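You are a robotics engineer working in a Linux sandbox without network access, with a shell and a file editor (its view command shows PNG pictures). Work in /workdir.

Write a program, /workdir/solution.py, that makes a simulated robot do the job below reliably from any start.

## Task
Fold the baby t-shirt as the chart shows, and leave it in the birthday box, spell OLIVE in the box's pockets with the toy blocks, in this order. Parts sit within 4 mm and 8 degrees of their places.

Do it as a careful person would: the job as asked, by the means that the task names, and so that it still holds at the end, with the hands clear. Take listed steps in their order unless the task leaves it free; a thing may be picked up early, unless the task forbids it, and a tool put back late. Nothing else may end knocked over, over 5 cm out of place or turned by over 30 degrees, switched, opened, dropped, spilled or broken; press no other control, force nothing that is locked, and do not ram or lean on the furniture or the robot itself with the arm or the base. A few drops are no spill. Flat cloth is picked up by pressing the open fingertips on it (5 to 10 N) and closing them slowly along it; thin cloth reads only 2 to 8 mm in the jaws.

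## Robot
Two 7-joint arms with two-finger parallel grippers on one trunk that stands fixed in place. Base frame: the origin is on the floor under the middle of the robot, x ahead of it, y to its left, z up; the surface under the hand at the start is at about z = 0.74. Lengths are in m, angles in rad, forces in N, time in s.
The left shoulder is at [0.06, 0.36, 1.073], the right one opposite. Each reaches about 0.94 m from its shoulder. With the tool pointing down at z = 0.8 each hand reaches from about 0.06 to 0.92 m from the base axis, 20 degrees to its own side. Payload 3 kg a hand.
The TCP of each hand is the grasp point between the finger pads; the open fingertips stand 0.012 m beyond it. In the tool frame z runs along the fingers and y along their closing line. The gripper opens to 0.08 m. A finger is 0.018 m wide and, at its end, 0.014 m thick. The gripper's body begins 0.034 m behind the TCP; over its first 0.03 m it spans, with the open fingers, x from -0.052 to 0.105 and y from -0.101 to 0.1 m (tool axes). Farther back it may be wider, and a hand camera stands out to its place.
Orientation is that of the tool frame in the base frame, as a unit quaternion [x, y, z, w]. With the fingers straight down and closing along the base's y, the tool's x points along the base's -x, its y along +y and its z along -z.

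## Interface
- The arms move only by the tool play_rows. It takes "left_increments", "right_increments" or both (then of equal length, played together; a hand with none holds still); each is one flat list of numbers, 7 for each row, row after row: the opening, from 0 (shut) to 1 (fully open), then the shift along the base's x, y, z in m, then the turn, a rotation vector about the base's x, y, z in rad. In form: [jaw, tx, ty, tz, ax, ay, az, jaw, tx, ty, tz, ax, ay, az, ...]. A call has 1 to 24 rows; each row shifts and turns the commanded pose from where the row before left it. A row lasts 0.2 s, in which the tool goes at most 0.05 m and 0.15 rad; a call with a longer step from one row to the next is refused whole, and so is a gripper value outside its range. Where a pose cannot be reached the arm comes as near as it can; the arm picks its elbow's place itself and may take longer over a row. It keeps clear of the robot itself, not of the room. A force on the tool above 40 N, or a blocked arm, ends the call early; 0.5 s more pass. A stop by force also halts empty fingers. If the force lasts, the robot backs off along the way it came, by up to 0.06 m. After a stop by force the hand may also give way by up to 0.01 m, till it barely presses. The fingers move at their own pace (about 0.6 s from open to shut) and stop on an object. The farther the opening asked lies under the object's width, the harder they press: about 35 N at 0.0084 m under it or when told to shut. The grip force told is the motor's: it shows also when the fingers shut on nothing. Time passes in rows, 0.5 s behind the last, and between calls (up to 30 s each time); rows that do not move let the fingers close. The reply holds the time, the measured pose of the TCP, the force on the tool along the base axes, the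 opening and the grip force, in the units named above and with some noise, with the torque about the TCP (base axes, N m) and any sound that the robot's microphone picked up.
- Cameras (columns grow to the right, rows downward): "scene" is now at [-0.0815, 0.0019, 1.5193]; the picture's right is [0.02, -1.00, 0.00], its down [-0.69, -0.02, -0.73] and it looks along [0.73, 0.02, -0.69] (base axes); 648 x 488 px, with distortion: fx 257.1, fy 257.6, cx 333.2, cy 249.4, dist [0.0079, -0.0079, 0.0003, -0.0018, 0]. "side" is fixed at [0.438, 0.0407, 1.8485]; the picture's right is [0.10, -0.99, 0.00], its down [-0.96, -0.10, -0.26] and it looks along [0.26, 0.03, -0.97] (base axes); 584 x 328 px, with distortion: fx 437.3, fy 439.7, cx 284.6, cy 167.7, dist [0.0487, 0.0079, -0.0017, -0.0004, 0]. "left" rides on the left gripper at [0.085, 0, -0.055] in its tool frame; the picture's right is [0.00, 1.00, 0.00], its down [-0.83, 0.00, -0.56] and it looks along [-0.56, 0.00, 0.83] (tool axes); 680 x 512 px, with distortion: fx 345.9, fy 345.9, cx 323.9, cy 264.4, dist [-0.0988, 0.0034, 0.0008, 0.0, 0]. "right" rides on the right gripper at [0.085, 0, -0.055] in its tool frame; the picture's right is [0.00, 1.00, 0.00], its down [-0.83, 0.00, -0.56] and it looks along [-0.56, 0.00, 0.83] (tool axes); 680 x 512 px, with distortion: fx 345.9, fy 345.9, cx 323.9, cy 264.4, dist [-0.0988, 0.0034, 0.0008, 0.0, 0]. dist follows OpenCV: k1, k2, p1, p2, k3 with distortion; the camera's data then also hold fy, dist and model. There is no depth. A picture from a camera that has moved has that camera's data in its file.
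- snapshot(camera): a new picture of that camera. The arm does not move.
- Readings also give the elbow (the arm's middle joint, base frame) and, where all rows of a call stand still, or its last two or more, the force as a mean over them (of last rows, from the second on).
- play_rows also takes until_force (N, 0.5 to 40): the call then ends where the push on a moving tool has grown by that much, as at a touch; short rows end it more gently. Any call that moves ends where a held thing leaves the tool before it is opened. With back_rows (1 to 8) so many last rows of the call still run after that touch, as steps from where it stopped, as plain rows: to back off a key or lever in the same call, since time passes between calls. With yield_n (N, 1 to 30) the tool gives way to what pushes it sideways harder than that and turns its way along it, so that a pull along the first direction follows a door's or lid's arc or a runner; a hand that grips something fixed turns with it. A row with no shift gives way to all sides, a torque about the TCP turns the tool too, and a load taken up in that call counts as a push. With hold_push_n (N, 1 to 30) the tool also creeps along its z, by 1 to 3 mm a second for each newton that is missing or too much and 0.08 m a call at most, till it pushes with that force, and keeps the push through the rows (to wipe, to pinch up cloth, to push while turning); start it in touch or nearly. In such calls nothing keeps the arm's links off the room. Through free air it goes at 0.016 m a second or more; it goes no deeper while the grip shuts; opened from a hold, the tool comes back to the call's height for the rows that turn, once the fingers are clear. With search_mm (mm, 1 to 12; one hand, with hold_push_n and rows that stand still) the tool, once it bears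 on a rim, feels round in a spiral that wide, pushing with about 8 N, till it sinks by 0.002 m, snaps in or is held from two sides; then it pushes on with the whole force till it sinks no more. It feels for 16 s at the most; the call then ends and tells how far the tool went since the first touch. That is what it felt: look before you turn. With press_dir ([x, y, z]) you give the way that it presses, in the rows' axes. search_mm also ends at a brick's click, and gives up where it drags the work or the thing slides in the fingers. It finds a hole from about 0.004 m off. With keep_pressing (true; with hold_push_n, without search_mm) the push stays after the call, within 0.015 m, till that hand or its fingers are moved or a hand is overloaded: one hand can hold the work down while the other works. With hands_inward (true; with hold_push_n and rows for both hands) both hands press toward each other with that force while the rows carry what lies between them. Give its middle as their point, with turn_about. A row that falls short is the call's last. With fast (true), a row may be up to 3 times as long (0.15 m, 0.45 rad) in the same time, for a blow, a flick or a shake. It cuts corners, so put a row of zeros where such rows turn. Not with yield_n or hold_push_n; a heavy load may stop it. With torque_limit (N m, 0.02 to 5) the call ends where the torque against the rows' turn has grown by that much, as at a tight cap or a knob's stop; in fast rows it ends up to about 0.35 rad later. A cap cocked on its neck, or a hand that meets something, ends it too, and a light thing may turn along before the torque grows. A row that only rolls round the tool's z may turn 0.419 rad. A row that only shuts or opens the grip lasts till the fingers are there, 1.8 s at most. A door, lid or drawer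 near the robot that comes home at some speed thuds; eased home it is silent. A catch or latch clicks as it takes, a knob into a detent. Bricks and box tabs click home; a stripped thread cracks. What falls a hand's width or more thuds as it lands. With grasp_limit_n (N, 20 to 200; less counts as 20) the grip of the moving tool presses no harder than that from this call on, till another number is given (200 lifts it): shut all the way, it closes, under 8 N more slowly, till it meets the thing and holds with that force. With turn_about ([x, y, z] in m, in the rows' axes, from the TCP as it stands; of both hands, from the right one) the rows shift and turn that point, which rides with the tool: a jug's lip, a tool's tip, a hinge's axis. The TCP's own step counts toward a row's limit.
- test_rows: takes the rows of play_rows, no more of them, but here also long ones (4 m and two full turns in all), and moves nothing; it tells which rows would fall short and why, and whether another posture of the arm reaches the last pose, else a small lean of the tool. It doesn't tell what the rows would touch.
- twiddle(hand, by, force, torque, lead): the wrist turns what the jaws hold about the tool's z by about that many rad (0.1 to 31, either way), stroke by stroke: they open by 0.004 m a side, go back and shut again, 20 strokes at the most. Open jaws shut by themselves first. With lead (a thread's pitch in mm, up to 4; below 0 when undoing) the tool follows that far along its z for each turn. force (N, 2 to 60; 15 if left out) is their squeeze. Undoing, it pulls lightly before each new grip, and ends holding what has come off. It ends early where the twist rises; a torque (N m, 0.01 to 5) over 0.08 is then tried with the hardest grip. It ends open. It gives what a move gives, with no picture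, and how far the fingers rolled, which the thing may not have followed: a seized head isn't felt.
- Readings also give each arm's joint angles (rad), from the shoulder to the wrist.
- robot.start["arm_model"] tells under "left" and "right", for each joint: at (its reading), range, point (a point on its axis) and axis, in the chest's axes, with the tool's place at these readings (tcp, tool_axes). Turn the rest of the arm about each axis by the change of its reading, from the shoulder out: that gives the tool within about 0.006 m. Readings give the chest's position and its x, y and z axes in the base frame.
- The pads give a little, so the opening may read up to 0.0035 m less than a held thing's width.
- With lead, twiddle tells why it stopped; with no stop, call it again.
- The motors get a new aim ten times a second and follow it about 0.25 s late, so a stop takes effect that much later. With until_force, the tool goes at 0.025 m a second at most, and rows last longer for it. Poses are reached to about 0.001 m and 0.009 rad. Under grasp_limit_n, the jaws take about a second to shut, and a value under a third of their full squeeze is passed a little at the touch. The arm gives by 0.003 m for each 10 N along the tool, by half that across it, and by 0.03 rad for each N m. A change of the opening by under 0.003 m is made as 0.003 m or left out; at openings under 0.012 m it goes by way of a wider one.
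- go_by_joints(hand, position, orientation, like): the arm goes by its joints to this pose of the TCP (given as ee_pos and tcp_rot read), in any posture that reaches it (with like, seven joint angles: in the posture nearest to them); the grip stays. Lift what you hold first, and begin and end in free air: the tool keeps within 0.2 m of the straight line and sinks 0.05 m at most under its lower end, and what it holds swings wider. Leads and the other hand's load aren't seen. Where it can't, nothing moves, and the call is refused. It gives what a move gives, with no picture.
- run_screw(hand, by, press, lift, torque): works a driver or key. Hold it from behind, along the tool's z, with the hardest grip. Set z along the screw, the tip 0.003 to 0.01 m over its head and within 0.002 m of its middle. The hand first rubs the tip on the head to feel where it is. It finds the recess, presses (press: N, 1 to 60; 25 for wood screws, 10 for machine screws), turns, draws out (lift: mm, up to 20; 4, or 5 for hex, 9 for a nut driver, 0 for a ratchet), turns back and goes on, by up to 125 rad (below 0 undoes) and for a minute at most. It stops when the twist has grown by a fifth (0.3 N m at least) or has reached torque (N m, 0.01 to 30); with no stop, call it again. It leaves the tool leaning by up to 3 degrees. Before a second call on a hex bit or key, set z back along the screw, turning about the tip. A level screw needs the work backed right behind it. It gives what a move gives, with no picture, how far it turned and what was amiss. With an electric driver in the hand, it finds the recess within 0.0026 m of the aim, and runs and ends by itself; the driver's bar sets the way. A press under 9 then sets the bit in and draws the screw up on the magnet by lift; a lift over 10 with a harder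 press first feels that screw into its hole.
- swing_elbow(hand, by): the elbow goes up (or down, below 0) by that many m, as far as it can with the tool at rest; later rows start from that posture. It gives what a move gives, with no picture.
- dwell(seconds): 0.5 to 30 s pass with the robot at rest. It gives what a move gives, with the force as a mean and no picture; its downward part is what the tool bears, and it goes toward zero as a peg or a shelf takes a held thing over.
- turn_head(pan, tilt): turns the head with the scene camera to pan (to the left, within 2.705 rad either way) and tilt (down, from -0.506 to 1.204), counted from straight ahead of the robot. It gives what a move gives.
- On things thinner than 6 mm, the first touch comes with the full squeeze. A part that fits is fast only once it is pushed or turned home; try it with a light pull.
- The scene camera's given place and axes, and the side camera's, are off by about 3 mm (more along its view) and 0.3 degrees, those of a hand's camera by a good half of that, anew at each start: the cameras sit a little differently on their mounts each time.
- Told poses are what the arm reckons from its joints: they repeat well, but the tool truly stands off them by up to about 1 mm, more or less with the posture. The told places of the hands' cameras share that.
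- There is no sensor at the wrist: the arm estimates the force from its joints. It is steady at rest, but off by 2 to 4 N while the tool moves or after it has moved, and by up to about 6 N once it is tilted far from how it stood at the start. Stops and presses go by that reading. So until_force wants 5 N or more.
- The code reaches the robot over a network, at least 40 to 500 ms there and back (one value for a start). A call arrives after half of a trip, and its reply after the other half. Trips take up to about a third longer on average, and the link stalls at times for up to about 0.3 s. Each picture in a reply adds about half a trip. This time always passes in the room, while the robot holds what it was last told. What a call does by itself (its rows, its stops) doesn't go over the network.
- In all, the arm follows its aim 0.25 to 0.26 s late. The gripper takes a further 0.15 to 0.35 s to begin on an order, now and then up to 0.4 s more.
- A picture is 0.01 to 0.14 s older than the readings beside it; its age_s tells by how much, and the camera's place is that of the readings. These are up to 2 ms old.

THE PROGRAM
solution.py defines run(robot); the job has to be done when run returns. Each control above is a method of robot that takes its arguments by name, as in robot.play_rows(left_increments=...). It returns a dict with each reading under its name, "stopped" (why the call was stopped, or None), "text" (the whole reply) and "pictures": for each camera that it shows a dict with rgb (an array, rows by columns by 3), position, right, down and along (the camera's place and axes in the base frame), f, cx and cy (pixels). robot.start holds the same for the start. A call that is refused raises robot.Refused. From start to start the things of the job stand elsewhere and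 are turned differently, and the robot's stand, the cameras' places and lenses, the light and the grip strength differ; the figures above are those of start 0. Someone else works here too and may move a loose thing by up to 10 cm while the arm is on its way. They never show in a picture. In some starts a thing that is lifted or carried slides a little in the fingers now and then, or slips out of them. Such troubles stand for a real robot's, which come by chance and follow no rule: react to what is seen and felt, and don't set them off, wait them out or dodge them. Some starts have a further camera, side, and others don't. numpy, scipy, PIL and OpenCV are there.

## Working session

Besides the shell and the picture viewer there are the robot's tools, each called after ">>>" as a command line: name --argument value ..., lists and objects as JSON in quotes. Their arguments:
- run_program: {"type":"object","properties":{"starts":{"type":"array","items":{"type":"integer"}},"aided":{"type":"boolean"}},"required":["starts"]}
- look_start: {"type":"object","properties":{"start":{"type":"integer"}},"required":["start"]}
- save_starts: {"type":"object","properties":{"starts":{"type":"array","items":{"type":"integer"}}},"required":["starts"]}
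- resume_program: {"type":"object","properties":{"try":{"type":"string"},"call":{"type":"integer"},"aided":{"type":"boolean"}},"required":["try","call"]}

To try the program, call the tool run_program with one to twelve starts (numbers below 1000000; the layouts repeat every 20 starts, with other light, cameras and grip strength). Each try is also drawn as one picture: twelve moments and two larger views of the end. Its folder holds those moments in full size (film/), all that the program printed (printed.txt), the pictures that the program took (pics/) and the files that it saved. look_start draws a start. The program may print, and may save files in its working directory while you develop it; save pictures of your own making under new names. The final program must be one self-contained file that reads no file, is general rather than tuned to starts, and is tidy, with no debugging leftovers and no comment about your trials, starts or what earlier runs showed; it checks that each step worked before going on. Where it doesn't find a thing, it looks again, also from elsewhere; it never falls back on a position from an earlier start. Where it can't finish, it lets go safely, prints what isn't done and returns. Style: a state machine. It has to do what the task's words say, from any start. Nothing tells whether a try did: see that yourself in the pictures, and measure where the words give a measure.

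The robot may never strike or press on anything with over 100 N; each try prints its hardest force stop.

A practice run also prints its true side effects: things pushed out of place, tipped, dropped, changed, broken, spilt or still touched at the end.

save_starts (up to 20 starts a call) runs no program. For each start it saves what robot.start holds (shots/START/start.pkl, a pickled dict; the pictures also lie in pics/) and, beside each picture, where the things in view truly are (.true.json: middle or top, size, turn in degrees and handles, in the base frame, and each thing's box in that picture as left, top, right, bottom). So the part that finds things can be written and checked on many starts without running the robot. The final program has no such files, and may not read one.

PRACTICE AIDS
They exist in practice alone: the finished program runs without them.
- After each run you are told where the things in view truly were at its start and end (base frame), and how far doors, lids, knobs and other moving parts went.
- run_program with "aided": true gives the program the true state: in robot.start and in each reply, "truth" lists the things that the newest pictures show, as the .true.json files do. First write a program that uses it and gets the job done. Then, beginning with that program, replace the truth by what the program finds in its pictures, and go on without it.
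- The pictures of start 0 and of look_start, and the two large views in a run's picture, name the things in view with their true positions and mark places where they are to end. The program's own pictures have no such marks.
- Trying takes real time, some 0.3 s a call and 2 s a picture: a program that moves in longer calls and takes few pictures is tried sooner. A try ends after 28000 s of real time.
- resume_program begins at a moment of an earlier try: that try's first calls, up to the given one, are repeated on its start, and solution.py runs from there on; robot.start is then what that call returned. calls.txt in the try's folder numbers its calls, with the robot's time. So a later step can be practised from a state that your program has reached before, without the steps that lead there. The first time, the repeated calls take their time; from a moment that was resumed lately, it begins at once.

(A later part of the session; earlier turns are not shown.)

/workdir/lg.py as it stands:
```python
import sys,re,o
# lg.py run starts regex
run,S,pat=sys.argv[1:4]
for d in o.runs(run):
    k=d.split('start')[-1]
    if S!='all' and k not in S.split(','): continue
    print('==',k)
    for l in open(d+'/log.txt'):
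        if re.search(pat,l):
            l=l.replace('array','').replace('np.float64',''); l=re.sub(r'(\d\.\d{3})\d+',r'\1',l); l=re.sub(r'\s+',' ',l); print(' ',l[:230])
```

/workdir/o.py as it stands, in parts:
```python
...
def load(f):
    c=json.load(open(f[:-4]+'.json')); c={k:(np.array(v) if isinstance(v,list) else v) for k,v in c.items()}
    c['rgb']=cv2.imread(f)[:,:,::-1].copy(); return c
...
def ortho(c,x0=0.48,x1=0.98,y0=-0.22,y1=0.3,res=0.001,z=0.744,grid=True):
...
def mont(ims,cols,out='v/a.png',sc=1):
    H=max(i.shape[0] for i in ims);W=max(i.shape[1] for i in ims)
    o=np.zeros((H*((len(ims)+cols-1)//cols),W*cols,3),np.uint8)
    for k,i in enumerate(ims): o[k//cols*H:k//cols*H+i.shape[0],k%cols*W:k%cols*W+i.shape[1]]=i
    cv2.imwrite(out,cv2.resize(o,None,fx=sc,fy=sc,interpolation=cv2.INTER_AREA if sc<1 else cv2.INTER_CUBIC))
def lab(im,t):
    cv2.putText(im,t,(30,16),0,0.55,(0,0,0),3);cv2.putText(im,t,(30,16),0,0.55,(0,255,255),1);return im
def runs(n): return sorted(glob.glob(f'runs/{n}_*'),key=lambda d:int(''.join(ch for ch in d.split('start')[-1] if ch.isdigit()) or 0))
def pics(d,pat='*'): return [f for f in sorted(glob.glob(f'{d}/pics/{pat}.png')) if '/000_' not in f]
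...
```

>>> run_program --starts '[0,1,2,3,4,5,6,8,10,9,29,49]' --aided true

```text
start 0: the program ran to its end; ended at 497 s after 218 calls; force stops 0; side effects: none; picture: runs/018_start0/film.png
truly, at the start (base frame, m): birthday box top [0.69, -0.3, 0.744], turned -90.0 degrees; baby t-shirt middle [0.769, 0.098, 0.761], its own corners (two of the hem, then the upper outer ends) [[0.739, 0.003, 0.742], [0.78, 0.033, 0.762], [0.884, 0.055, 0.743], [0.702, 0.172, 0.741]], the middle of its top edge [0.86, 0.1, 0.748], 27% lying open; red toy block middle [0.803, 0.412, 0.756], turned -82.0 degrees; orange toy block middle [0.664, 0.36, 0.756], turned -122.0 degrees; green toy block middle [0.767, 0.355, 0.756], turned -94.0 degrees; blue toy block middle [0.732, 0.478, 0.756], turned -71.0 degrees; purple toy block middle [0.638, 0.447, 0.756], turned -115.0 degrees; birthday box middle [0.725, -0.3, 0.757], turned -90.0 degrees; folding chart middle [1.048, -0.005, 0.873], turned -86.0 degrees
truly, at the end (base frame, m): birthday box top [0.69, -0.299, 0.744], turned -91.0 degrees; baby t-shirt middle [0.682, -0.25, 0.761], its own corners (two of the hem, then the upper outer ends) [[0.697, -0.157, 0.778], [0.694, -0.361, 0.75], [0.687, -0.239, 0.762], [0.758, -0.232, 0.745]], the middle of its top edge [0.775, -0.248, 0.746], 32% lying open; red toy block middle [0.843, -0.202, 0.779], turned -91.0 degrees; orange toy block middle [0.842, -0.252, 0.779], turned -91.0 degrees; green toy block middle [0.841, -0.3, 0.779], turned -90.0 degrees; blue toy block middle [0.841, -0.35, 0.779], turned -91.0 degrees; purple toy block middle [0.841, -0.397, 0.779], turned -91.0 degrees; birthday box middle [0.725, -0.299, 0.757], turned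 -91.0 degrees

start 1: the program ran to its end; ended at 513 s after 240 calls; force stops 0; side effects: none; picture: runs/018_start1/film.png
truly, at the start (base frame, m): birthday box top [0.69, -0.3, 0.744], turned -90.0 degrees; baby t-shirt middle [0.769, 0.097, 0.761], its own corners (two of the hem, then the upper outer ends) [[0.739, 0.002, 0.742], [0.781, 0.033, 0.762], [0.884, 0.055, 0.743], [0.702, 0.171, 0.741]], the middle of its top edge [0.86, 0.099, 0.748], 27% lying open; red toy block middle [0.809, 0.44, 0.756], turned -116.0 degrees; orange toy block middle [0.739, 0.314, 0.756], turned -159.0 degrees; green toy block middle [0.874, 0.474, 0.756], turned -92.0 degrees; blue toy block middle [0.812, 0.368, 0.756], turned -36.0 degrees; purple toy block middle [0.615, 0.444, 0.756], turned -104.0 degrees; birthday box middle [0.725, -0.3, 0.757], turned -90.0 degrees
truly, at the end (base frame, m): birthday box top [0.69, -0.3, 0.744], turned -90.0 degrees; baby t-shirt middle [0.684, -0.267, 0.759], its own corners (two of the hem, then the upper outer ends) [[0.752, -0.178, 0.752], [0.728, -0.321, 0.747], [0.713, -0.232, 0.752], [0.736, -0.286, 0.745]], the middle of its top edge [0.777, -0.283, 0.746], 31% lying open; red toy block middle [0.84, -0.203, 0.779], turned -90.0 degrees; orange toy block middle [0.841, -0.25, 0.779], turned -90.0 degrees; green toy block middle [0.841, -0.299, 0.779], turned -90.0 degrees; blue toy block middle [0.841, -0.349, 0.779], turned -90.0 degrees; purple toy block middle [0.84, -0.397, 0.779], turned -90.0 degrees; birthday box middle [0.725, -0.3, 0.757], turned -90.0 degrees

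start 2: the program ran to its end; ended at 438 s after 230 calls; force stops 0; side effects: none; picture: runs/018_start2/film.png
truly, at the start (base frame, m): birthday box top [0.69, -0.3, 0.744], turned -90.0 degrees; baby t-shirt middle [0.769, 0.097, 0.761], its own corners (two of the hem, then the upper outer ends) [[0.739, 0.002, 0.742], [0.781, 0.033, 0.762], [0.884, 0.055, 0.743], [0.702, 0.171, 0.741]], the middle of its top edge [0.86, 0.099, 0.748], 27% lying open; red toy block middle [0.852, 0.311, 0.756], turned -55.0 degrees; orange toy block middle [0.735, 0.345, 0.756], turned -96.0 degrees; green toy block middle [0.903, 0.421, 0.756], turned -66.0 degrees; blue toy block middle [0.823, 0.408, 0.756], turned -44.0 degrees; purple toy block middle [0.628, 0.421, 0.756], turned -77.0 degrees; birthday box middle [0.725, -0.3, 0.757], turned -90.0 degrees
truly, at the end (base frame, m): birthday box top [0.69, -0.3, 0.744], turned -90.0 degrees; baby t-shirt middle [0.684, -0.265, 0.759], its own corners (two of the hem, then the upper outer ends) [[0.75, -0.216, 0.746], [0.745, -0.319, 0.748], [0.691, -0.249, 0.755], [0.724, -0.289, 0.762]], the middle of its top edge [0.771, -0.261, 0.746], 29% lying open; red toy block middle [0.842, -0.202, 0.779], turned -90.0 degrees; orange toy block middle [0.841, -0.251, 0.779], turned -90.0 degrees; green toy block middle [0.842, -0.301, 0.779], turned -90.0 degrees; blue toy block middle [0.842, -0.35, 0.779], turned -90.0 degrees; purple toy block middle [0.842, -0.397, 0.779], turned -90.0 degrees; birthday box middle [0.725, -0.3, 0.757], turned -90.0 degrees

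start 3: the program ran to its end; ended at 429 s after 206 calls; force stops 0; side effects: none; picture: runs/018_start3/film.png
truly, at the start (base frame, m): birthday box top [0.69, -0.3, 0.744], turned -90.0 degrees; baby t-shirt middle [0.769, 0.097, 0.761], its own corners (two of the hem, then the upper outer ends) [[0.739, 0.002, 0.742], [0.781, 0.033, 0.762], [0.884, 0.055, 0.743], [0.702, 0.171, 0.741]], the middle of its top edge [0.86, 0.099, 0.748], 27% lying open; red toy block middle [0.702, 0.294, 0.756], turned -90.0 degrees; orange toy block middle [0.568, 0.457, 0.756], turned -143.0 degrees; green toy block middle [0.865, 0.318, 0.756], turned -85.0 degrees; blue toy block middle [0.753, 0.294, 0.756], turned -72.0 degrees; purple toy block middle [0.754, 0.365, 0.756], turned -99.0 degrees
truly, at the end (base frame, m): birthday box top [0.687, -0.304, 0.744], turned -90.0 degrees; baby t-shirt middle [0.68, -0.268, 0.758], its own corners (two of the hem, then the upper outer ends) [[0.728, -0.215, 0.752], [0.723, -0.316, 0.746], [0.722, -0.255, 0.749], [0.706, -0.312, 0.77]], the middle of its top edge [0.781, -0.264, 0.746], 31% lying open; red toy block middle [0.838, -0.205, 0.779], turned -90.0 degrees; orange toy block middle [0.839, -0.254, 0.779], turned -90.0 degrees; green toy block middle [0.839, -0.303, 0.779], turned -90.0 degrees; blue toy block middle [0.839, -0.352, 0.779], turned -90.0 degrees; purple toy block middle [0.837, -0.402, 0.779], turned -89.0 degrees; birthday box middle [0.722, -0.304, 0.757], turned -90.0 degrees

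start 4: the program ran to its end; ended at 422 s after 202 calls; force stops 0; side effects: none; picture: runs/018_start4/film.png
truly, at the start (base frame, m): birthday box top [0.69, -0.3, 0.744], turned -90.0 degrees; baby t-shirt middle [0.769, 0.097, 0.761], its own corners (two of the hem, then the upper outer ends) [[0.739, 0.002, 0.742], [0.781, 0.033, 0.762], [0.884, 0.055, 0.743], [0.702, 0.171, 0.741]], the middle of its top edge [0.86, 0.099, 0.748], 27% lying open; red toy block middle [0.719, 0.331, 0.756], turned -79.0 degrees; orange toy block middle [0.581, 0.294, 0.756], turned -93.0 degrees; green toy block middle [0.908, 0.329, 0.756], turned -85.0 degrees; blue toy block middle [0.604, 0.453, 0.756], turned -32.0 degrees; purple toy block middle [0.747, 0.459, 0.756], turned -68.0 degrees; birthday box middle [0.725, -0.3, 0.757], turned -90.0 degrees
truly, at the end (base frame, m): birthday box top [0.689, -0.3, 0.744], turned -90.0 degrees; baby t-shirt middle [0.677, -0.261, 0.758], its own corners (two of the hem, then the upper outer ends) [[0.734, -0.179, 0.747], [0.729, -0.301, 0.747], [0.695, -0.232, 0.762], [0.72, -0.29, 0.761]], the middle of its top edge [0.767, -0.258, 0.746], 29% lying open; red toy block middle [0.839, -0.201, 0.779], turned -90.0 degrees; orange toy block middle [0.839, -0.25, 0.779], turned -90.0 degrees; green toy block middle [0.839, -0.299, 0.779], turned -90.0 degrees; blue toy block middle [0.84, -0.349, 0.779], turned -90.0 degrees; purple toy block middle [0.839, -0.397, 0.779], turned -90.0 degrees; birthday box middle [0.724, -0.3, 0.757], turned -90.0 degrees

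start 5: the program ran to its end; ended at 439 s after 221 calls; force stops 0; side effects: none; picture: runs/018_start5/film.png
truly, at the start (base frame, m): birthday box top [0.69, -0.3, 0.744], turned -90.0 degrees; baby t-shirt middle [0.769, 0.098, 0.761], its own corners (two of the hem, then the upper outer ends) [[0.739, 0.003, 0.742], [0.78, 0.033, 0.762], [0.884, 0.055, 0.743], [0.702, 0.172, 0.741]], the middle of its top edge [0.86, 0.1, 0.748], 27% lying open; red toy block middle [0.926, 0.3, 0.756], turned -120.0 degrees; orange toy block middle [0.6, 0.441, 0.756], turned -102.0 degrees; green toy block middle [0.824, 0.295, 0.756], turned -95.0 degrees; blue toy block middle [0.643, 0.323, 0.756], turned -51.0 degrees; purple toy block middle [0.757, 0.379, 0.756], turned -141.0 degrees; birthday box middle [0.725, -0.3, 0.757], turned -90.0 degrees
truly, at the end (base frame, m): birthday box top [0.686, -0.294, 0.744], turned -90.0 degrees; baby t-shirt middle [0.667, -0.258, 0.759], its own corners (two of the hem, then the upper outer ends) [[0.702, -0.19, 0.756], [0.716, -0.325, 0.747], [0.703, -0.227, 0.754], [0.675, -0.28, 0.773]], the middle of its top edge [0.769, -0.253, 0.746], 30% lying open; red toy block middle [0.836, -0.195, 0.779], turned -90.0 degrees; orange toy block middle [0.837, -0.244, 0.779], turned -90.0 degrees; green toy block middle [0.837, -0.292, 0.779], turned -90.0 degrees; blue toy block middle [0.837, -0.341, 0.779], turned -90.0 degrees; purple toy block middle [0.838, -0.39, 0.779], turned -90.0 degrees; birthday box middle [0.721, -0.293, 0.757], turned -90.0 degrees

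start 6: the program ran to its end; ended at 556 s after 256 calls; force stops 0; side effects: none; picture: runs/018_start6/film.png
truly, at the start (base frame, m): birthday box top [0.69, -0.3, 0.744], turned -90.0 degrees; baby t-shirt middle [0.769, 0.098, 0.761], its own corners (two of the hem, then the upper outer ends) [[0.739, 0.003, 0.742], [0.78, 0.033, 0.762], [0.884, 0.055, 0.743], [0.702, 0.172, 0.741]], the middle of its top edge [0.86, 0.1, 0.748], 27% lying open; red toy block middle [0.762, 0.28, 0.756], turned -82.0 degrees; orange toy block middle [0.587, 0.352, 0.756], turned -96.0 degrees; green toy block middle [0.85, 0.3, 0.756], turned -49.0 degrees; blue toy block middle [0.7, 0.328, 0.756], turned -46.0 degrees; purple toy block middle [0.751, 0.391, 0.756], turned -112.0 degrees; birthday box middle [0.725, -0.3, 0.757], turned -90.0 degrees
truly, at the end (base frame, m): birthday box top [0.69, -0.3, 0.744], turned -90.0 degrees; baby t-shirt middle [0.68, -0.262, 0.76], its own corners (two of the hem, then the upper outer ends) [[0.734, -0.247, 0.751], [0.739, -0.34, 0.754], [0.699, -0.227, 0.762], [0.701, -0.3, 0.764]], the middle of its top edge [0.768, -0.249, 0.746], 28% lying open; red toy block middle [0.84, -0.202, 0.779], turned -90.0 degrees; orange toy block middle [0.841, -0.251, 0.779], turned -90.0 degrees; green toy block middle [0.841, -0.301, 0.779], turned -90.0 degrees; blue toy block middle [0.84, -0.348, 0.779], turned -90.0 degrees; purple toy block middle [0.841, -0.398, 0.779], turned -91.0 degrees; birthday box middle [0.725, -0.3, 0.757], turned -90.0 degrees

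start 8: the program ran to its end; ended at 529 s after 238 calls; force stops 0; side effects: none; picture: runs/018_start8/film.png
truly, at the start (base frame, m): birthday box top [0.69, -0.3, 0.744], turned -90.0 degrees; baby t-shirt middle [0.769, 0.097, 0.761], its own corners (two of the hem, then the upper outer ends) [[0.739, 0.002, 0.742], [0.781, 0.033, 0.762], [0.884, 0.055, 0.743], [0.702, 0.171, 0.741]], the middle of its top edge [0.86, 0.099, 0.748], 27% lying open; red toy block middle [0.715, 0.296, 0.756], turned -51.0 degrees; orange toy block middle [0.708, 0.357, 0.756], turned -93.0 degrees; green toy block middle [0.867, 0.342, 0.756], turned -102.0 degrees; blue toy block middle [0.857, 0.442, 0.756], turned -43.0 degrees; purple toy block middle [0.79, 0.461, 0.756], turned -96.0 degrees; birthday box middle [0.725, -0.3, 0.757], turned -90.0 degrees
truly, at the end (base frame, m): birthday box top [0.69, -0.3, 0.744], turned -90.0 degrees; baby t-shirt middle [0.687, -0.257, 0.759], its own corners (two of the hem, then the upper outer ends) [[0.756, -0.202, 0.745], [0.725, -0.325, 0.753], [0.715, -0.231, 0.757], [0.757, -0.258, 0.751]], the middle of its top edge [0.772, -0.26, 0.746], 29% lying open; red toy block middle [0.841, -0.203, 0.779], turned -90.0 degrees; orange toy block middle [0.842, -0.252, 0.779], turned -91.0 degrees; green toy block middle [0.842, -0.3, 0.779], turned -90.0 degrees; blue toy block middle [0.842, -0.349, 0.779], turned -90.0 degrees; purple toy block middle [0.842, -0.398, 0.779], turned -90.0 degrees; birthday box middle [0.725, -0.3, 0.757], turned -90.0 degrees

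start 10: the program ran to its end; ended at 543 s after 244 calls; force stops 0; side effects: none; picture: runs/018_start10/film.png
truly, at the start (base frame, m): birthday box top [0.69, -0.3, 0.744], turned -90.0 degrees; baby t-shirt middle [0.769, 0.098, 0.761], its own corners (two of the hem, then the upper outer ends) [[0.739, 0.003, 0.742], [0.78, 0.033, 0.762], [0.884, 0.055, 0.743], [0.702, 0.172, 0.741]], the middle of its top edge [0.86, 0.1, 0.748], 27% lying open; red toy block middle [0.785, 0.329, 0.756], turned -59.0 degrees; orange toy block middle [0.661, 0.353, 0.756], turned -101.0 degrees; green toy block middle [0.944, 0.369, 0.756], turned -50.0 degrees; blue toy block middle [0.599, 0.433, 0.756], turned -4.0 degrees; purple toy block middle [0.725, 0.413, 0.756], turned -114.0 degrees
truly, at the end (base frame, m): birthday box top [0.684, -0.3, 0.744], turned -90.0 degrees; baby t-shirt middle [0.681, -0.264, 0.762], its own corners (two of the hem, then the upper outer ends) [[0.714, -0.201, 0.746], [0.688, -0.339, 0.746], [0.703, -0.238, 0.762], [0.734, -0.258, 0.745]], the middle of its top edge [0.777, -0.263, 0.746], 31% lying open; red toy block middle [0.834, -0.202, 0.779], turned -90.0 degrees; orange toy block middle [0.834, -0.25, 0.779], turned -90.0 degrees; green toy block middle [0.835, -0.3, 0.779], turned -89.0 degrees; blue toy block middle [0.834, -0.349, 0.779], turned -90.0 degrees; purple toy block middle [0.834, -0.397, 0.779], turned -90.0 degrees; birthday box middle [0.719, -0.3, 0.757], turned -90.0 degrees

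start 9: the program ran to its end; ended at 368 s after 189 calls; force stops 0; side effects: none; picture: runs/018_start9/film.png
truly, at the start (base frame, m): birthday box top [0.69, -0.5, 0.744], turned -90.0 degrees; baby t-shirt middle [0.769, -0.103, 0.761], its own corners (two of the hem, then the upper outer ends) [[0.739, -0.198, 0.742], [0.78, -0.167, 0.762], [0.884, -0.145, 0.743], [0.702, -0.029, 0.741]], the middle of its top edge [0.86, -0.101, 0.748], 27% lying open; red toy block middle [0.75, 0.15, 0.756], turned -89.0 degrees; orange toy block middle [0.593, 0.129, 0.756], turned -155.0 degrees; green toy block middle [0.827, 0.268, 0.756], turned -83.0 degrees; blue toy block middle [0.693, 0.092, 0.756], turned -37.0 degrees; purple toy block middle [0.675, 0.244, 0.756], turned -118.0 degrees
truly, at the end (base frame, m): birthday box top [0.69, -0.5, 0.744], turned -90.0 degrees; baby t-shirt middle [0.685, -0.495, 0.759], its own corners (two of the hem, then the upper outer ends) [[0.762, -0.453, 0.758], [0.746, -0.534, 0.748], [0.69, -0.445, 0.761], [0.693, -0.544, 0.763]], the middle of its top edge [0.771, -0.505, 0.748], 25% lying open; red toy block middle [0.842, -0.402, 0.779], turned -90.0 degrees; orange toy block middle [0.842, -0.451, 0.779], turned -90.0 degrees; green toy block middle [0.842, -0.501, 0.779], turned -90.0 degrees; blue toy block middle [0.841, -0.55, 0.779], turned -89.0 degrees; purple toy block middle [0.841, -0.598, 0.779], turned -90.0 degrees; birthday box middle [0.725, -0.5, 0.757], turned -90.0 degrees

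start 29: the program ran to its end; ended at 218 s after 79 calls; force stops 0; side effects: none; picture: runs/018_start29/film.png
truly, at the start (base frame, m): birthday box top [0.69, -0.5, 0.744], turned -90.0 degrees; baby t-shirt middle [0.769, -0.103, 0.761], its own corners (two of the hem, then the upper outer ends) [[0.739, -0.198, 0.742], [0.78, -0.167, 0.762], [0.884, -0.145, 0.743], [0.702, -0.029, 0.741]], the middle of its top edge [0.86, -0.101, 0.748], 27% lying open; red toy block middle [0.75, 0.15, 0.756], turned -89.0 degrees; orange toy block middle [0.593, 0.129, 0.756], turned -155.0 degrees; green toy block middle [0.827, 0.268, 0.756], turned -83.0 degrees; blue toy block middle [0.693, 0.092, 0.756], turned -37.0 degrees; purple toy block middle [0.675, 0.244, 0.756], turned -118.0 degrees; birthday box middle [0.725, -0.5, 0.757], turned -90.0 degrees
truly, at the end (base frame, m): birthday box top [0.69, -0.5, 0.744], turned -90.0 degrees; baby t-shirt middle [0.631, -0.112, 0.738], its own corners (two of the hem, then the upper outer ends) [[0.742, -0.279, 0.753], [0.542, -0.295, 0.75], [0.496, -0.056, 0.645], [0.823, -0.006, 0.742]], the middle of its top edge [0.612, 0.04, 0.742], 89% lying open; red toy block middle [0.75, 0.15, 0.756], turned -89.0 degrees; orange toy block middle [0.593, 0.129, 0.756], turned -155.0 degrees; green toy block middle [0.827, 0.268, 0.756], turned -83.0 degrees; blue toy block middle [0.693, 0.092, 0.756], turned -37.0 degrees; purple toy block middle [0.675, 0.244, 0.756], turned -118.0 degrees; folding chart middle [1.014, -0.157, 0.873], turned -97.0 degrees; birthday box middle [0.725, -0.5, 0.757], turned -90.0 degrees

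start 49: the program ran to its end; ended at 451 s after 228 calls; force stops 0; side effects: none; picture: runs/018_start49/film.png
truly, at the start (base frame, m): birthday box top [0.69, -0.5, 0.744], turned -90.0 degrees; baby t-shirt middle [0.769, -0.103, 0.761], its own corners (two of the hem, then the upper outer ends) [[0.739, -0.198, 0.742], [0.78, -0.167, 0.762], [0.884, -0.145, 0.743], [0.702, -0.029, 0.741]], the middle of its top edge [0.86, -0.101, 0.748], 27% lying open; red toy block middle [0.75, 0.15, 0.756], turned -89.0 degrees; orange toy block middle [0.593, 0.129, 0.756], turned -155.0 degrees; green toy block middle [0.827, 0.268, 0.756], turned -83.0 degrees; blue toy block middle [0.693, 0.092, 0.756], turned -37.0 degrees; purple toy block middle [0.675, 0.244, 0.756], turned -118.0 degrees
truly, at the end (base frame, m): birthday box top [0.689, -0.5, 0.744], turned -90.0 degrees; baby t-shirt middle [0.69, -0.495, 0.762], its own corners (two of the hem, then the upper outer ends) [[0.754, -0.453, 0.75], [0.739, -0.53, 0.748], [0.689, -0.445, 0.756], [0.7, -0.515, 0.77]], the middle of its top edge [0.776, -0.506, 0.746], 27% lying open; red toy block middle [0.84, -0.403, 0.779], turned -90.0 degrees; orange toy block middle [0.84, -0.451, 0.779], turned -90.0 degrees; green toy block middle [0.84, -0.501, 0.779], turned -90.0 degrees; blue toy block middle [0.839, -0.549, 0.779], turned -90.0 degrees; purple toy block middle [0.839, -0.598, 0.779], turned -90.0 degrees; birthday box middle [0.724, -0.5, 0.757], turned -90.0 degrees
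```

```bash
cd /workdir; python3 lg.py 018 all 'flat|band|final|STOP|Done|Not done|Giving|real|^    (the|a|there) ' | sed 's/\[ /[/g; s/ \]/]/g' | cut -c1-130; python3 - <<'E'
import o,re
ims=[]
for d in o.runs('018'):
    k=d.split('start')[-1]; y=-0.2*(int(k)%20==9)
    fs=[f for f in o.pics(d,'*right') if o.load(f)['position'][2]>1.0 and o.load(f)['position'][1]<-0.25]
    if fs: ims.append(o.lab(o.ortho(o.load(fs[-1]),x0=0.55,x1=0.89,y0=-0.45+y,y1=-0.15+y,res=0.0007,z=0.756),k))
o.mont(ims,4)
E
```

```text
== 0
   flat [0.592 0.211] 100.714 0.604 far [0.158 0.199 0.143 0.130 0.110 0.105] 
   flat [0.616 0.215] 102.343 0.705 far [0.150 0.196 0.133 0.123 0.105 0.095] 
   flat [0.619 0.219] 101.450 0.877 far [0.145 0.194 0.133 0.128 0.119 0.107] 
   flat [0.630 0.241] 93.187 0.928 far [0.160 0.196 0.135 0.131 0.127 0.123] 
   flat [0.629 0.239] 96.259 0.890 far [0.058 0.058 0.057 0.057 0.052 0.05] 
   flat [0.716 0.241] 91.543 0.967 far [0.068 0.068 0.063 0.061 0.060 0.058] 
   band [0.700 0.065] 90.758 length 0.344 widths [0.143 0.150 0.148 0.150 0.150 0.148 0.140] 
   band [0.695 0.039] 24.038 length 0.341 widths [0.144 0.152 0.15 0.152 0.154 0.156 0.147] 
   band [0.708 0.042] 24.352 length 0.168 widths [0.158 0.163 0.166 0.165 0.162 0.160 0.158] 
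   band [0.631 0.005] 169.252 length 0.175 widths [0.159 0.162 0.167 0.165 0.163 0.160 0.158] 
   final [0.689 -0.252] 27.096 length 0.235 widths [0.105 0.169 0.185 0.176 0.183 0.108 0.061] 0.189 
  Done. 
  real 1879.851 
== 1
   flat [0.597 0.210] 95.192 0.662 far [0.159 0.201 0.137 0.127 0.117 0.124] 
   flat [0.614 0.232] 95.792 0.719 far [0.166 0.200 0.139 0.133 0.124 0.120] 
   flat [0.622 0.239] 94.340 0.756 far [0.162 0.201 0.138 0.131 0.122 0.116] 
   flat [0.623 0.243] 94.787 0.881 far [0.158 0.197 0.135 0.133 0.126 0.122] 
   flat [0.616 0.240] 99.749 0.873 far [0.073 0.069 0.067 0.065 0.061 0.058] 
   flat [0.715 0.241] 93.974 0.961 far [0.082 0.080 0.073 0.071 0.069 0.063] 
   band [0.721 0.063] 89.549 length 0.344 widths [0.144 0.144 0.140 0.141 0.141 0.139 0.141] 
   band [0.695 0.045] 22.849 length 0.343 widths [0.144 0.146 0.142 0.141 0.142 0.139 0.143] 
   band [0.704 0.044] 22.024 length 0.175 widths [0.149 0.150 0.151 0.150 0.147 0.147 0.147] 
   band [0.632 0.011] 174.719 length 0.180 widths [0.154 0.153 0.152 0.148 0.146 0.147 0.146] 
   a pinch missed the cloth 
   band [0.630 0.011] 174.764 length 0.183 widths [0.162 0.159 0.158 0.155 0.147 0.143 0.140] 
   final [0.691 -0.266] 3.546 length 0.193 widths [0.174 0.177 0.175 0.170 0.155 0.143 0.124] 0.180 
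  Done. 
  real 1898.344 
== 2
   flat [0.596 0.220] 101.215 0.672 far [0.158 0.196 0.14 0.132 0.117 0.104] 
   flat [0.622 0.228] 100.628 0.831 far [0.150 0.195 0.135 0.127 0.115 0.107] 
   flat [0.627 0.235] 99.473 0.909 far [0.147 0.193 0.133 0.129 0.120 0.111] 
   flat [0.626 0.252] 96.577 0.937 far [0.146 0.192 0.138 0.133 0.127 0.121] 
   flat [0.632 0.251] 96.689 0.881 far [0.066 0.062 0.060 0.061 0.056 0.055] 
   flat [0.715 0.253] 93.771 0.954 far [0.078 0.074 0.070 0.067 0.064 0.057] 
   band [0.713 0.075] 91.095 length 0.342 widths [0.147 0.148 0.144 0.144 0.146 0.144 0.141] 
   band [0.696 0.052] 23.301 length 0.342 widths [0.149 0.149 0.146 0.147 0.148 0.144 0.145] 
   band [0.701 0.057] 25.010 length 0.164 widths [0.149 0.149 0.149 0.151 0.154 0.158 0.156] 
   band [0.635 0.016] 168.291 length 0.170 widths [0.151 0.150 0.150 0.151 0.153 0.157 0.156] 
   final [0.691 -0.265] 1.934 length 0.177 widths [0.166 0.171 0.165 0.161 0.153 0.149 0.144] 0.171 
   STOP 133 stopped in row 2 (right hand): it sank and bears again, or is held from two sides; the commanded pose is now t 
   STOP 194 stopped in row 2 (right hand): it sank and bears again, or is held from two sides; the commanded pose is now t 
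   STOP 204 stopped in row 9 (left hand): the held thing left the tool; the commanded pose is now the measured one 
  Done. 
  real 1686.879 
== 3
   flat [0.590 0.203] 102.445 0.666 far [0.157 0.196 0.138 0.131 0.123 0.109] 
   flat [0.611 0.229] 100.463 1.000 far [0.152 0.199 0.133 0.129 0.126 0.126] 
   flat [0.616 0.231] 99.891 0.899 far [0.054 0.060 0.065 0.068 0.069 0.070] 
   flat [0.719 0.233] 92.763 0.949 far [0.061 0.067 0.070 0.071 0.072 0.074] 
   band [0.716 0.051] 94.655 length 0.353 widths [0.129 0.143 0.147 0.152 0.151 0.147 0.145] 
   band [0.695 0.035] 25.574 length 0.346 widths [0.131 0.143 0.149 0.151 0.152 0.150 0.149] 
   band [0.707 0.039] 25.757 length 0.177 widths [0.14 0.140 0.143 0.148 0.152 0.155 0.157] 
   band [0.627 -0.000] 173.984 length 0.183 widths [0.143 0.145 0.146 0.15 0.153 0.155 0.156] 
   final [0.692 -0.264] -5.722 length 0.193 widths [0.157 0.164 0.169 0.160 0.156 0.154 0.156] 0.172 
   the block does not sit in its pocket 
  Done. 
  real 1666.178 
== 4
   flat [0.603 0.207] 100.908 0.809 far [0.154 0.195 0.136 0.130 0.127 0.125] 
   flat [0.650 0.243] 92.665 0.995 far [0.155 0.193 0.134 0.132 0.130 0.129] 
   flat [0.656 0.242] 91.847 1.000 far [0.070 0.069 0.072 0.074 0.075 0.072] 
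   flat [0.713 0.240] 95.731 0.980 far [0.084 0.083 0.082 0.083 0.082 0.077] 
   band [0.731 0.063] 94.305 length 0.344 widths [0.143 0.150 0.149 0.154 0.154 0.152 0.144] 
   band [0.700 0.045] 22.537 length 0.340 widths [0.144 0.151 0.151 0.156 0.156 0.154 0.148] 
   band [0.713 0.039] 20.824 length 0.171 widths [0.158 0.155 0.158 0.156 0.155 0.157 0.156] 
   band [0.641 0.005] 174.556 length 0.178 widths [0.164 0.160 0.160 0.158 0.155 0.155 0.155] 
   final [0.680 -0.259] 1.828 length 0.184 widths [0.162 0.170 0.170 0.165 0.158 0.152 0.146] 0.170 
  Done. 
  real 1551.768 
== 5
   flat [0.596 0.216] 101.318 0.673 far [0.160 0.196 0.137 0.130 0.117 0.109] 
   flat [0.637 0.243] 97.618 0.768 far [0.157 0.201 0.133 0.125 0.118 0.114] 
   flat [0.642 0.243] 95.648 0.899 far [0.153 0.196 0.134 0.127 0.124 0.118] 
   flat [0.640 0.244] 99.230 0.925 far [0.068 0.068 0.065 0.064 0.059 0.053] 
   flat [0.721 0.249] 91.143 0.929 far [0.077 0.078 0.074 0.071 0.068 0.061] 
   band [0.715 0.066] 86.970 length 0.341 widths [0.133 0.142 0.143 0.148 0.149 0.152 0.147] 
   band [0.697 0.045] 25.749 length 0.345 widths [0.134 0.143 0.145 0.149 0.153 0.156 0.158] 
   band [0.709 0.056] 28.809 length 0.174 widths [0.156 0.147 0.150 0.151 0.154 0.156 0.155] 
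   band [0.636 0.012] 167.796 length 0.179 widths [0.151 0.152 0.151 0.150 0.153 0.154 0.154] 
   final [0.682 -0.263] -2.382 length 0.185 widths [0.144 0.166 0.175 0.167 0.162 0.157 0.154] 0.175 
   STOP 124 stopped in row 10 (left hand): the held thing left the tool; the commanded pose is now the measured one 
   the block does not sit in its pocket 
  Done. 
  real 1770.425 
== 6
   flat [0.590 0.218] 104.566 0.777 far [0.147 0.195 0.136 0.131 0.125 0.125] 
   flat [0.634 0.254] 88.334 0.891 far [0.151 0.190 0.140 0.134 0.128 0.124] 
   flat [0.636 0.253] 85.520 0.599 far [0.065 0.068 0.072 0.077 0.08 0.085] 
   flat [0.722 0.254] 96.002 0.895 far [0.068 0.071 0.068 0.070 0.072 0.071] 
   band [0.730 0.075] 96.339 length 0.351 widths [0.141 0.147 0.145 0.144 0.144 0.145 0.143] 
   band [0.699 0.049] 24.894 length 0.347 widths [0.141 0.147 0.146 0.146 0.145 0.144 0.145] 
   band [0.711 0.045] 23.251 length 0.169 widths [0.151 0.152 0.154 0.153 0.151 0.150 0.147] 
   band [0.636 0.010] 173.837 length 0.176 widths [0.154 0.155 0.157 0.155 0.152 0.150 0.147] 
   final [0.684 -0.261] -1.877 length 0.180 widths [0.158 0.163 0.162 0.158 0.153 0.149 0.142] 0.165 
   the jaws did not shut on a block 
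   STOP 139 stopped in row 2 (left hand): the held thing left the tool; the commanded pose is now the measured one 
  Done. 
  real 1635.325 
== 8
   flat [0.604 0.215] 96.684 0.761 far [0.158 0.197 0.138 0.131 0.123 0.122] 
   flat [0.616 0.234] 101.226 0.939 far [0.155 0.197 0.135 0.130 0.123 0.116] 
   flat [0.631 0.251] 93.178 0.943 far [0.154 0.194 0.135 0.132 0.126 0.126] 
   flat [0.634 0.248] 94.423 0.731 far [0.060 0.060 0.059 0.060 0.060 0.059] 
   flat [0.726 0.249] 92.616 0.882 far [0.067 0.066 0.064 0.064 0.063 0.062] 
   band [0.716 0.071] 92.445 length 0.353 widths [0.142 0.144 0.140 0.140 0.142 0.143 0.144] 
   band [0.700 0.047] 22.849 length 0.348 widths [0.142 0.144 0.140 0.141 0.141 0.143 0.144] 
   band [0.705 0.045] 21.829 length 0.169 widths [0.144 0.146 0.146 0.146 0.145 0.148 0.146] 
   band [0.636 0.010] 171.691 length 0.173 widths [0.149 0.150 0.148 0.146 0.144 0.146 0.145] 
   a pinch missed the cloth 
   band [0.635 0.008] 173.469 length 0.176 widths [0.152 0.151 0.149 0.146 0.143 0.139 0.139] 
   a pinch missed the cloth 
   band [0.636 0.009] 172.994 length 0.178 widths [0.155 0.152 0.150 0.147 0.143 0.139 0.137] 
   final [0.693 -0.258] 1.763 length 0.188 widths [0.171 0.171 0.167 0.161 0.153 0.149 0.138] 0.171 
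   STOP 118 stopped in row 2 (right hand): it sank and bears again, or is held from two sides; the commanded pose is now t 
   STOP 211 stopped in row 12 (left hand): the held thing left the tool; the commanded pose is now the measured one 
  Done. 
  real 1892.356 
== 9
   flat [0.569 0.040] 105.627 0.902 far [0.146 0.200 0.133 0.128 0.126 0.127] 
   flat [0.574 0.041] 106.306 0.687 far [0.066 0.065 0.064 0.064 0.060 0.057] 
   flat [0.723 0.040] 93.082 0.898 far [0.078 0.077 0.075 0.072 0.065 0.065] 
   band [0.723 -0.148] 90.369 length 0.315 widths [0.141 0.143 0.142 0.142 0.142 0.142 0.144] 
   band [0.712 -0.074] 22.381 length 0.337 widths [0.141 0.144 0.143 0.144 0.144 0.143 0.148] 
   a pinch missed the cloth 
   band [0.717 -0.073] 23.637 length 0.338 widths [0.140 0.143 0.143 0.145 0.145 0.144 0.098] 
   a pinch missed the cloth 
   band [0.718 -0.074] 25.000 length 0.341 widths [0.139 0.144 0.143 0.146 0.146 0.145 0.075] 
   band [0.725 -0.072] 25.825 length 0.159 widths [0.135 0.131 0.137 0.141 0.144 0.146 0.148] 
   band [0.636 -0.119] 176.771 length 0.166 widths [0.141 0.141 0.143 0.144 0.144 0.146 0.146] 
   final [0.691 -0.495] 2.124 length 0.176 widths [0.147 0.158 0.150 0.141 0.143 0.141 0.141] 0.158 
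   STOP 157 stopped in row 2 (right hand): it sank and bears again, or is held from two sides; the commanded pose is now t 
  Done. 
  real 1503.780 
== 10
   flat [0.590 0.215] 101.636 0.677 far [0.155 0.198 0.139 0.132 0.119 0.107] 
   flat [0.608 0.225] 101.187 0.726 far [0.156 0.203 0.135 0.128 0.12 0.116] 
   flat [0.615 0.231] 97.235 0.883 far [0.160 0.201 0.135 0.128 0.126 0.123] 
   flat [0.609 0.228] 102.860 0.802 far [0.062 0.062 0.059 0.055 0.048 0.048] 
   flat [0.721 0.230] 93.652 0.887 far [0.071 0.072 0.064 0.059 0.052 0.047] 
   band [0.716 0.054] 88.884 length 0.342 widths [0.143 0.151 0.148 0.147 0.145 0.139 0.138] 
   band [0.697 0.039] 25.579 length 0.343 widths [0.143 0.153 0.150 0.149 0.145 0.143 0.143] 
   band [0.708 0.042] 22.696 length 0.174 widths [0.145 0.150 0.151 0.154 0.153 0.153 0.133] 
   band [0.631 0.003] 173.023 length 0.184 widths [0.146 0.154 0.158 0.159 0.158 0.154 0.135] 
   a pinch missed the cloth 
   band [0.630 0.004] 172.475 length 0.178 widths [0.150 0.157 0.160 0.159 0.157 0.152 0.144] 
   a pinch missed the cloth 
   band [0.630 0.005] 171.815 length 0.179 widths [0.155 0.162 0.165 0.162 0.158 0.152 0.146] 
   a pinch missed the cloth 
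   band [0.631 0.007] 170.492 length 0.178 widths [0.147 0.164 0.166 0.165 0.158 0.152 0.146] 
   a pinch missed the cloth 
   band [0.633 0.007] 169.537 length 0.180 widths [0.146 0.166 0.168 0.165 0.159 0.153 0.146] 
   final [0.688 -0.265] 13.854 length 0.219 widths [0.150 0.177 0.172 0.166 0.162 0.134 0.068] 0.178 
  Done. 
  real 1854.048 
== 29
   flat [0.579 0.039] 95.834 0.620 far [0.164 0.197 0.138 0.129 0.118 0.119] 
   flat [0.568 0.051] 100.240 0.761 far [0.159 0.198 0.137 0.131 0.124 0.119] 
   flat [0.576 0.051] 95.863 0.829 far [0.157 0.196 0.136 0.130 0.125 0.120] 
   a pinch missed the cloth 
   flat [0.580 0.049] 96.152 0.829 far [0.159 0.198 0.135 0.129 0.126 0.117] 
   a pinch missed the cloth 
   flat [0.580 0.049] 96.338 0.855 far [0.158 0.199 0.136 0.129 0.126 0.118] 
   a pinch missed the cloth 
   flat [0.585 0.049] 96.294 0.875 far [0.159 0.199 0.136 0.129 0.126 0.118] 
   a pinch missed the cloth 
   flat [0.593 0.052] 95.285 0.855 far [0.159 0.199 0.135 0.130 0.125 0.118] 
   a pinch missed the cloth 
   flat [0.594 0.051] 95.000 0.886 far [0.158 0.2 0.135 0.13 0.126 0.118] 
   a pinch missed the cloth 
   flat [0.603 0.054] 93.776 0.886 far [0.160 0.198 0.134 0.129 0.126 0.118] 
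   a pinch missed the cloth 
   flat [0.604 0.053] 93.669 0.891 far [0.162 0.198 0.135 0.130 0.126 0.119] 
   a pinch missed the cloth 
   flat [0.609 0.052] 93.612 0.865 far [0.159 0.199 0.135 0.129 0.125 0.115] 
   a pinch missed the cloth 
  Giving up: Trouble('too many tries; the last step was spread') 
  Not done: the shirt is not folded into the box; the name is not spelled. 
  real 1231.950 
== 49
   flat [0.564 0.020] 104.013 0.766 far [0.152 0.196 0.136 0.129 0.127 0.127] 
   flat [0.575 0.052] 96.483 0.667 far [0.153 0.194 0.136 0.132 0.127 0.124] 
   a pinch missed the cloth 
   flat [0.578 0.052] 96.603 0.683 far [0.159 0.195 0.135 0.131 0.125 0.126] 
   flat [0.576 0.047] 93.287 0.646 far [0.157 0.198 0.135 0.131 0.126 0.122] 
   flat [0.579 0.056] 95.559 0.677 far [0.150 0.196 0.132 0.129 0.127 0.125] 
   flat [0.569 0.050] 96.451 0.672 far [0.154 0.195 0.133 0.130 0.127 0.124] 
   flat [0.571 0.052] 96.637 0.667 far [0.154 0.195 0.132 0.129 0.127 0.124] 
   flat [0.581 0.048] 94.669 0.724 far [0.162 0.194 0.134 0.131 0.126 0.124] 
   flat [0.573 0.038] 89.994 0.211 far [0.082 0.083 0.090 0.094 0.096 0.097] 
   flat [0.748 0.049] 89.609 0.746 far [0.071 0.074 0.071 0.075 0.077 0.079] 
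   band [0.740 -0.144] 92.227 length 0.311 widths [0.142 0.144 0.144 0.148 0.149 0.148 0.148] 
   band [0.715 -0.088] 23.489 length 0.346 widths [0.136 0.140 0.142 0.144 0.148 0.150 0.141] 
   a pinch missed the cloth 
   band [0.723 -0.087] 26.581 length 0.351 widths [0.136 0.141 0.143 0.144 0.148 0.150 0.068] 
   band [0.729 -0.083] 25.110 length 0.161 widths [0.145 0.131 0.139 0.143 0.147 0.151 0.153] 
   band [0.635 -0.126] 171.665 length 0.172 widths [0.147 0.139 0.140 0.143 0.145 0.147 0.151] 
   final [0.695 -0.494] 4.312 length 0.175 widths [0.151 0.151 0.152 0.156 0.154 0.152 0.149] 0.156 
  Done. 
  real 1764.415 
```

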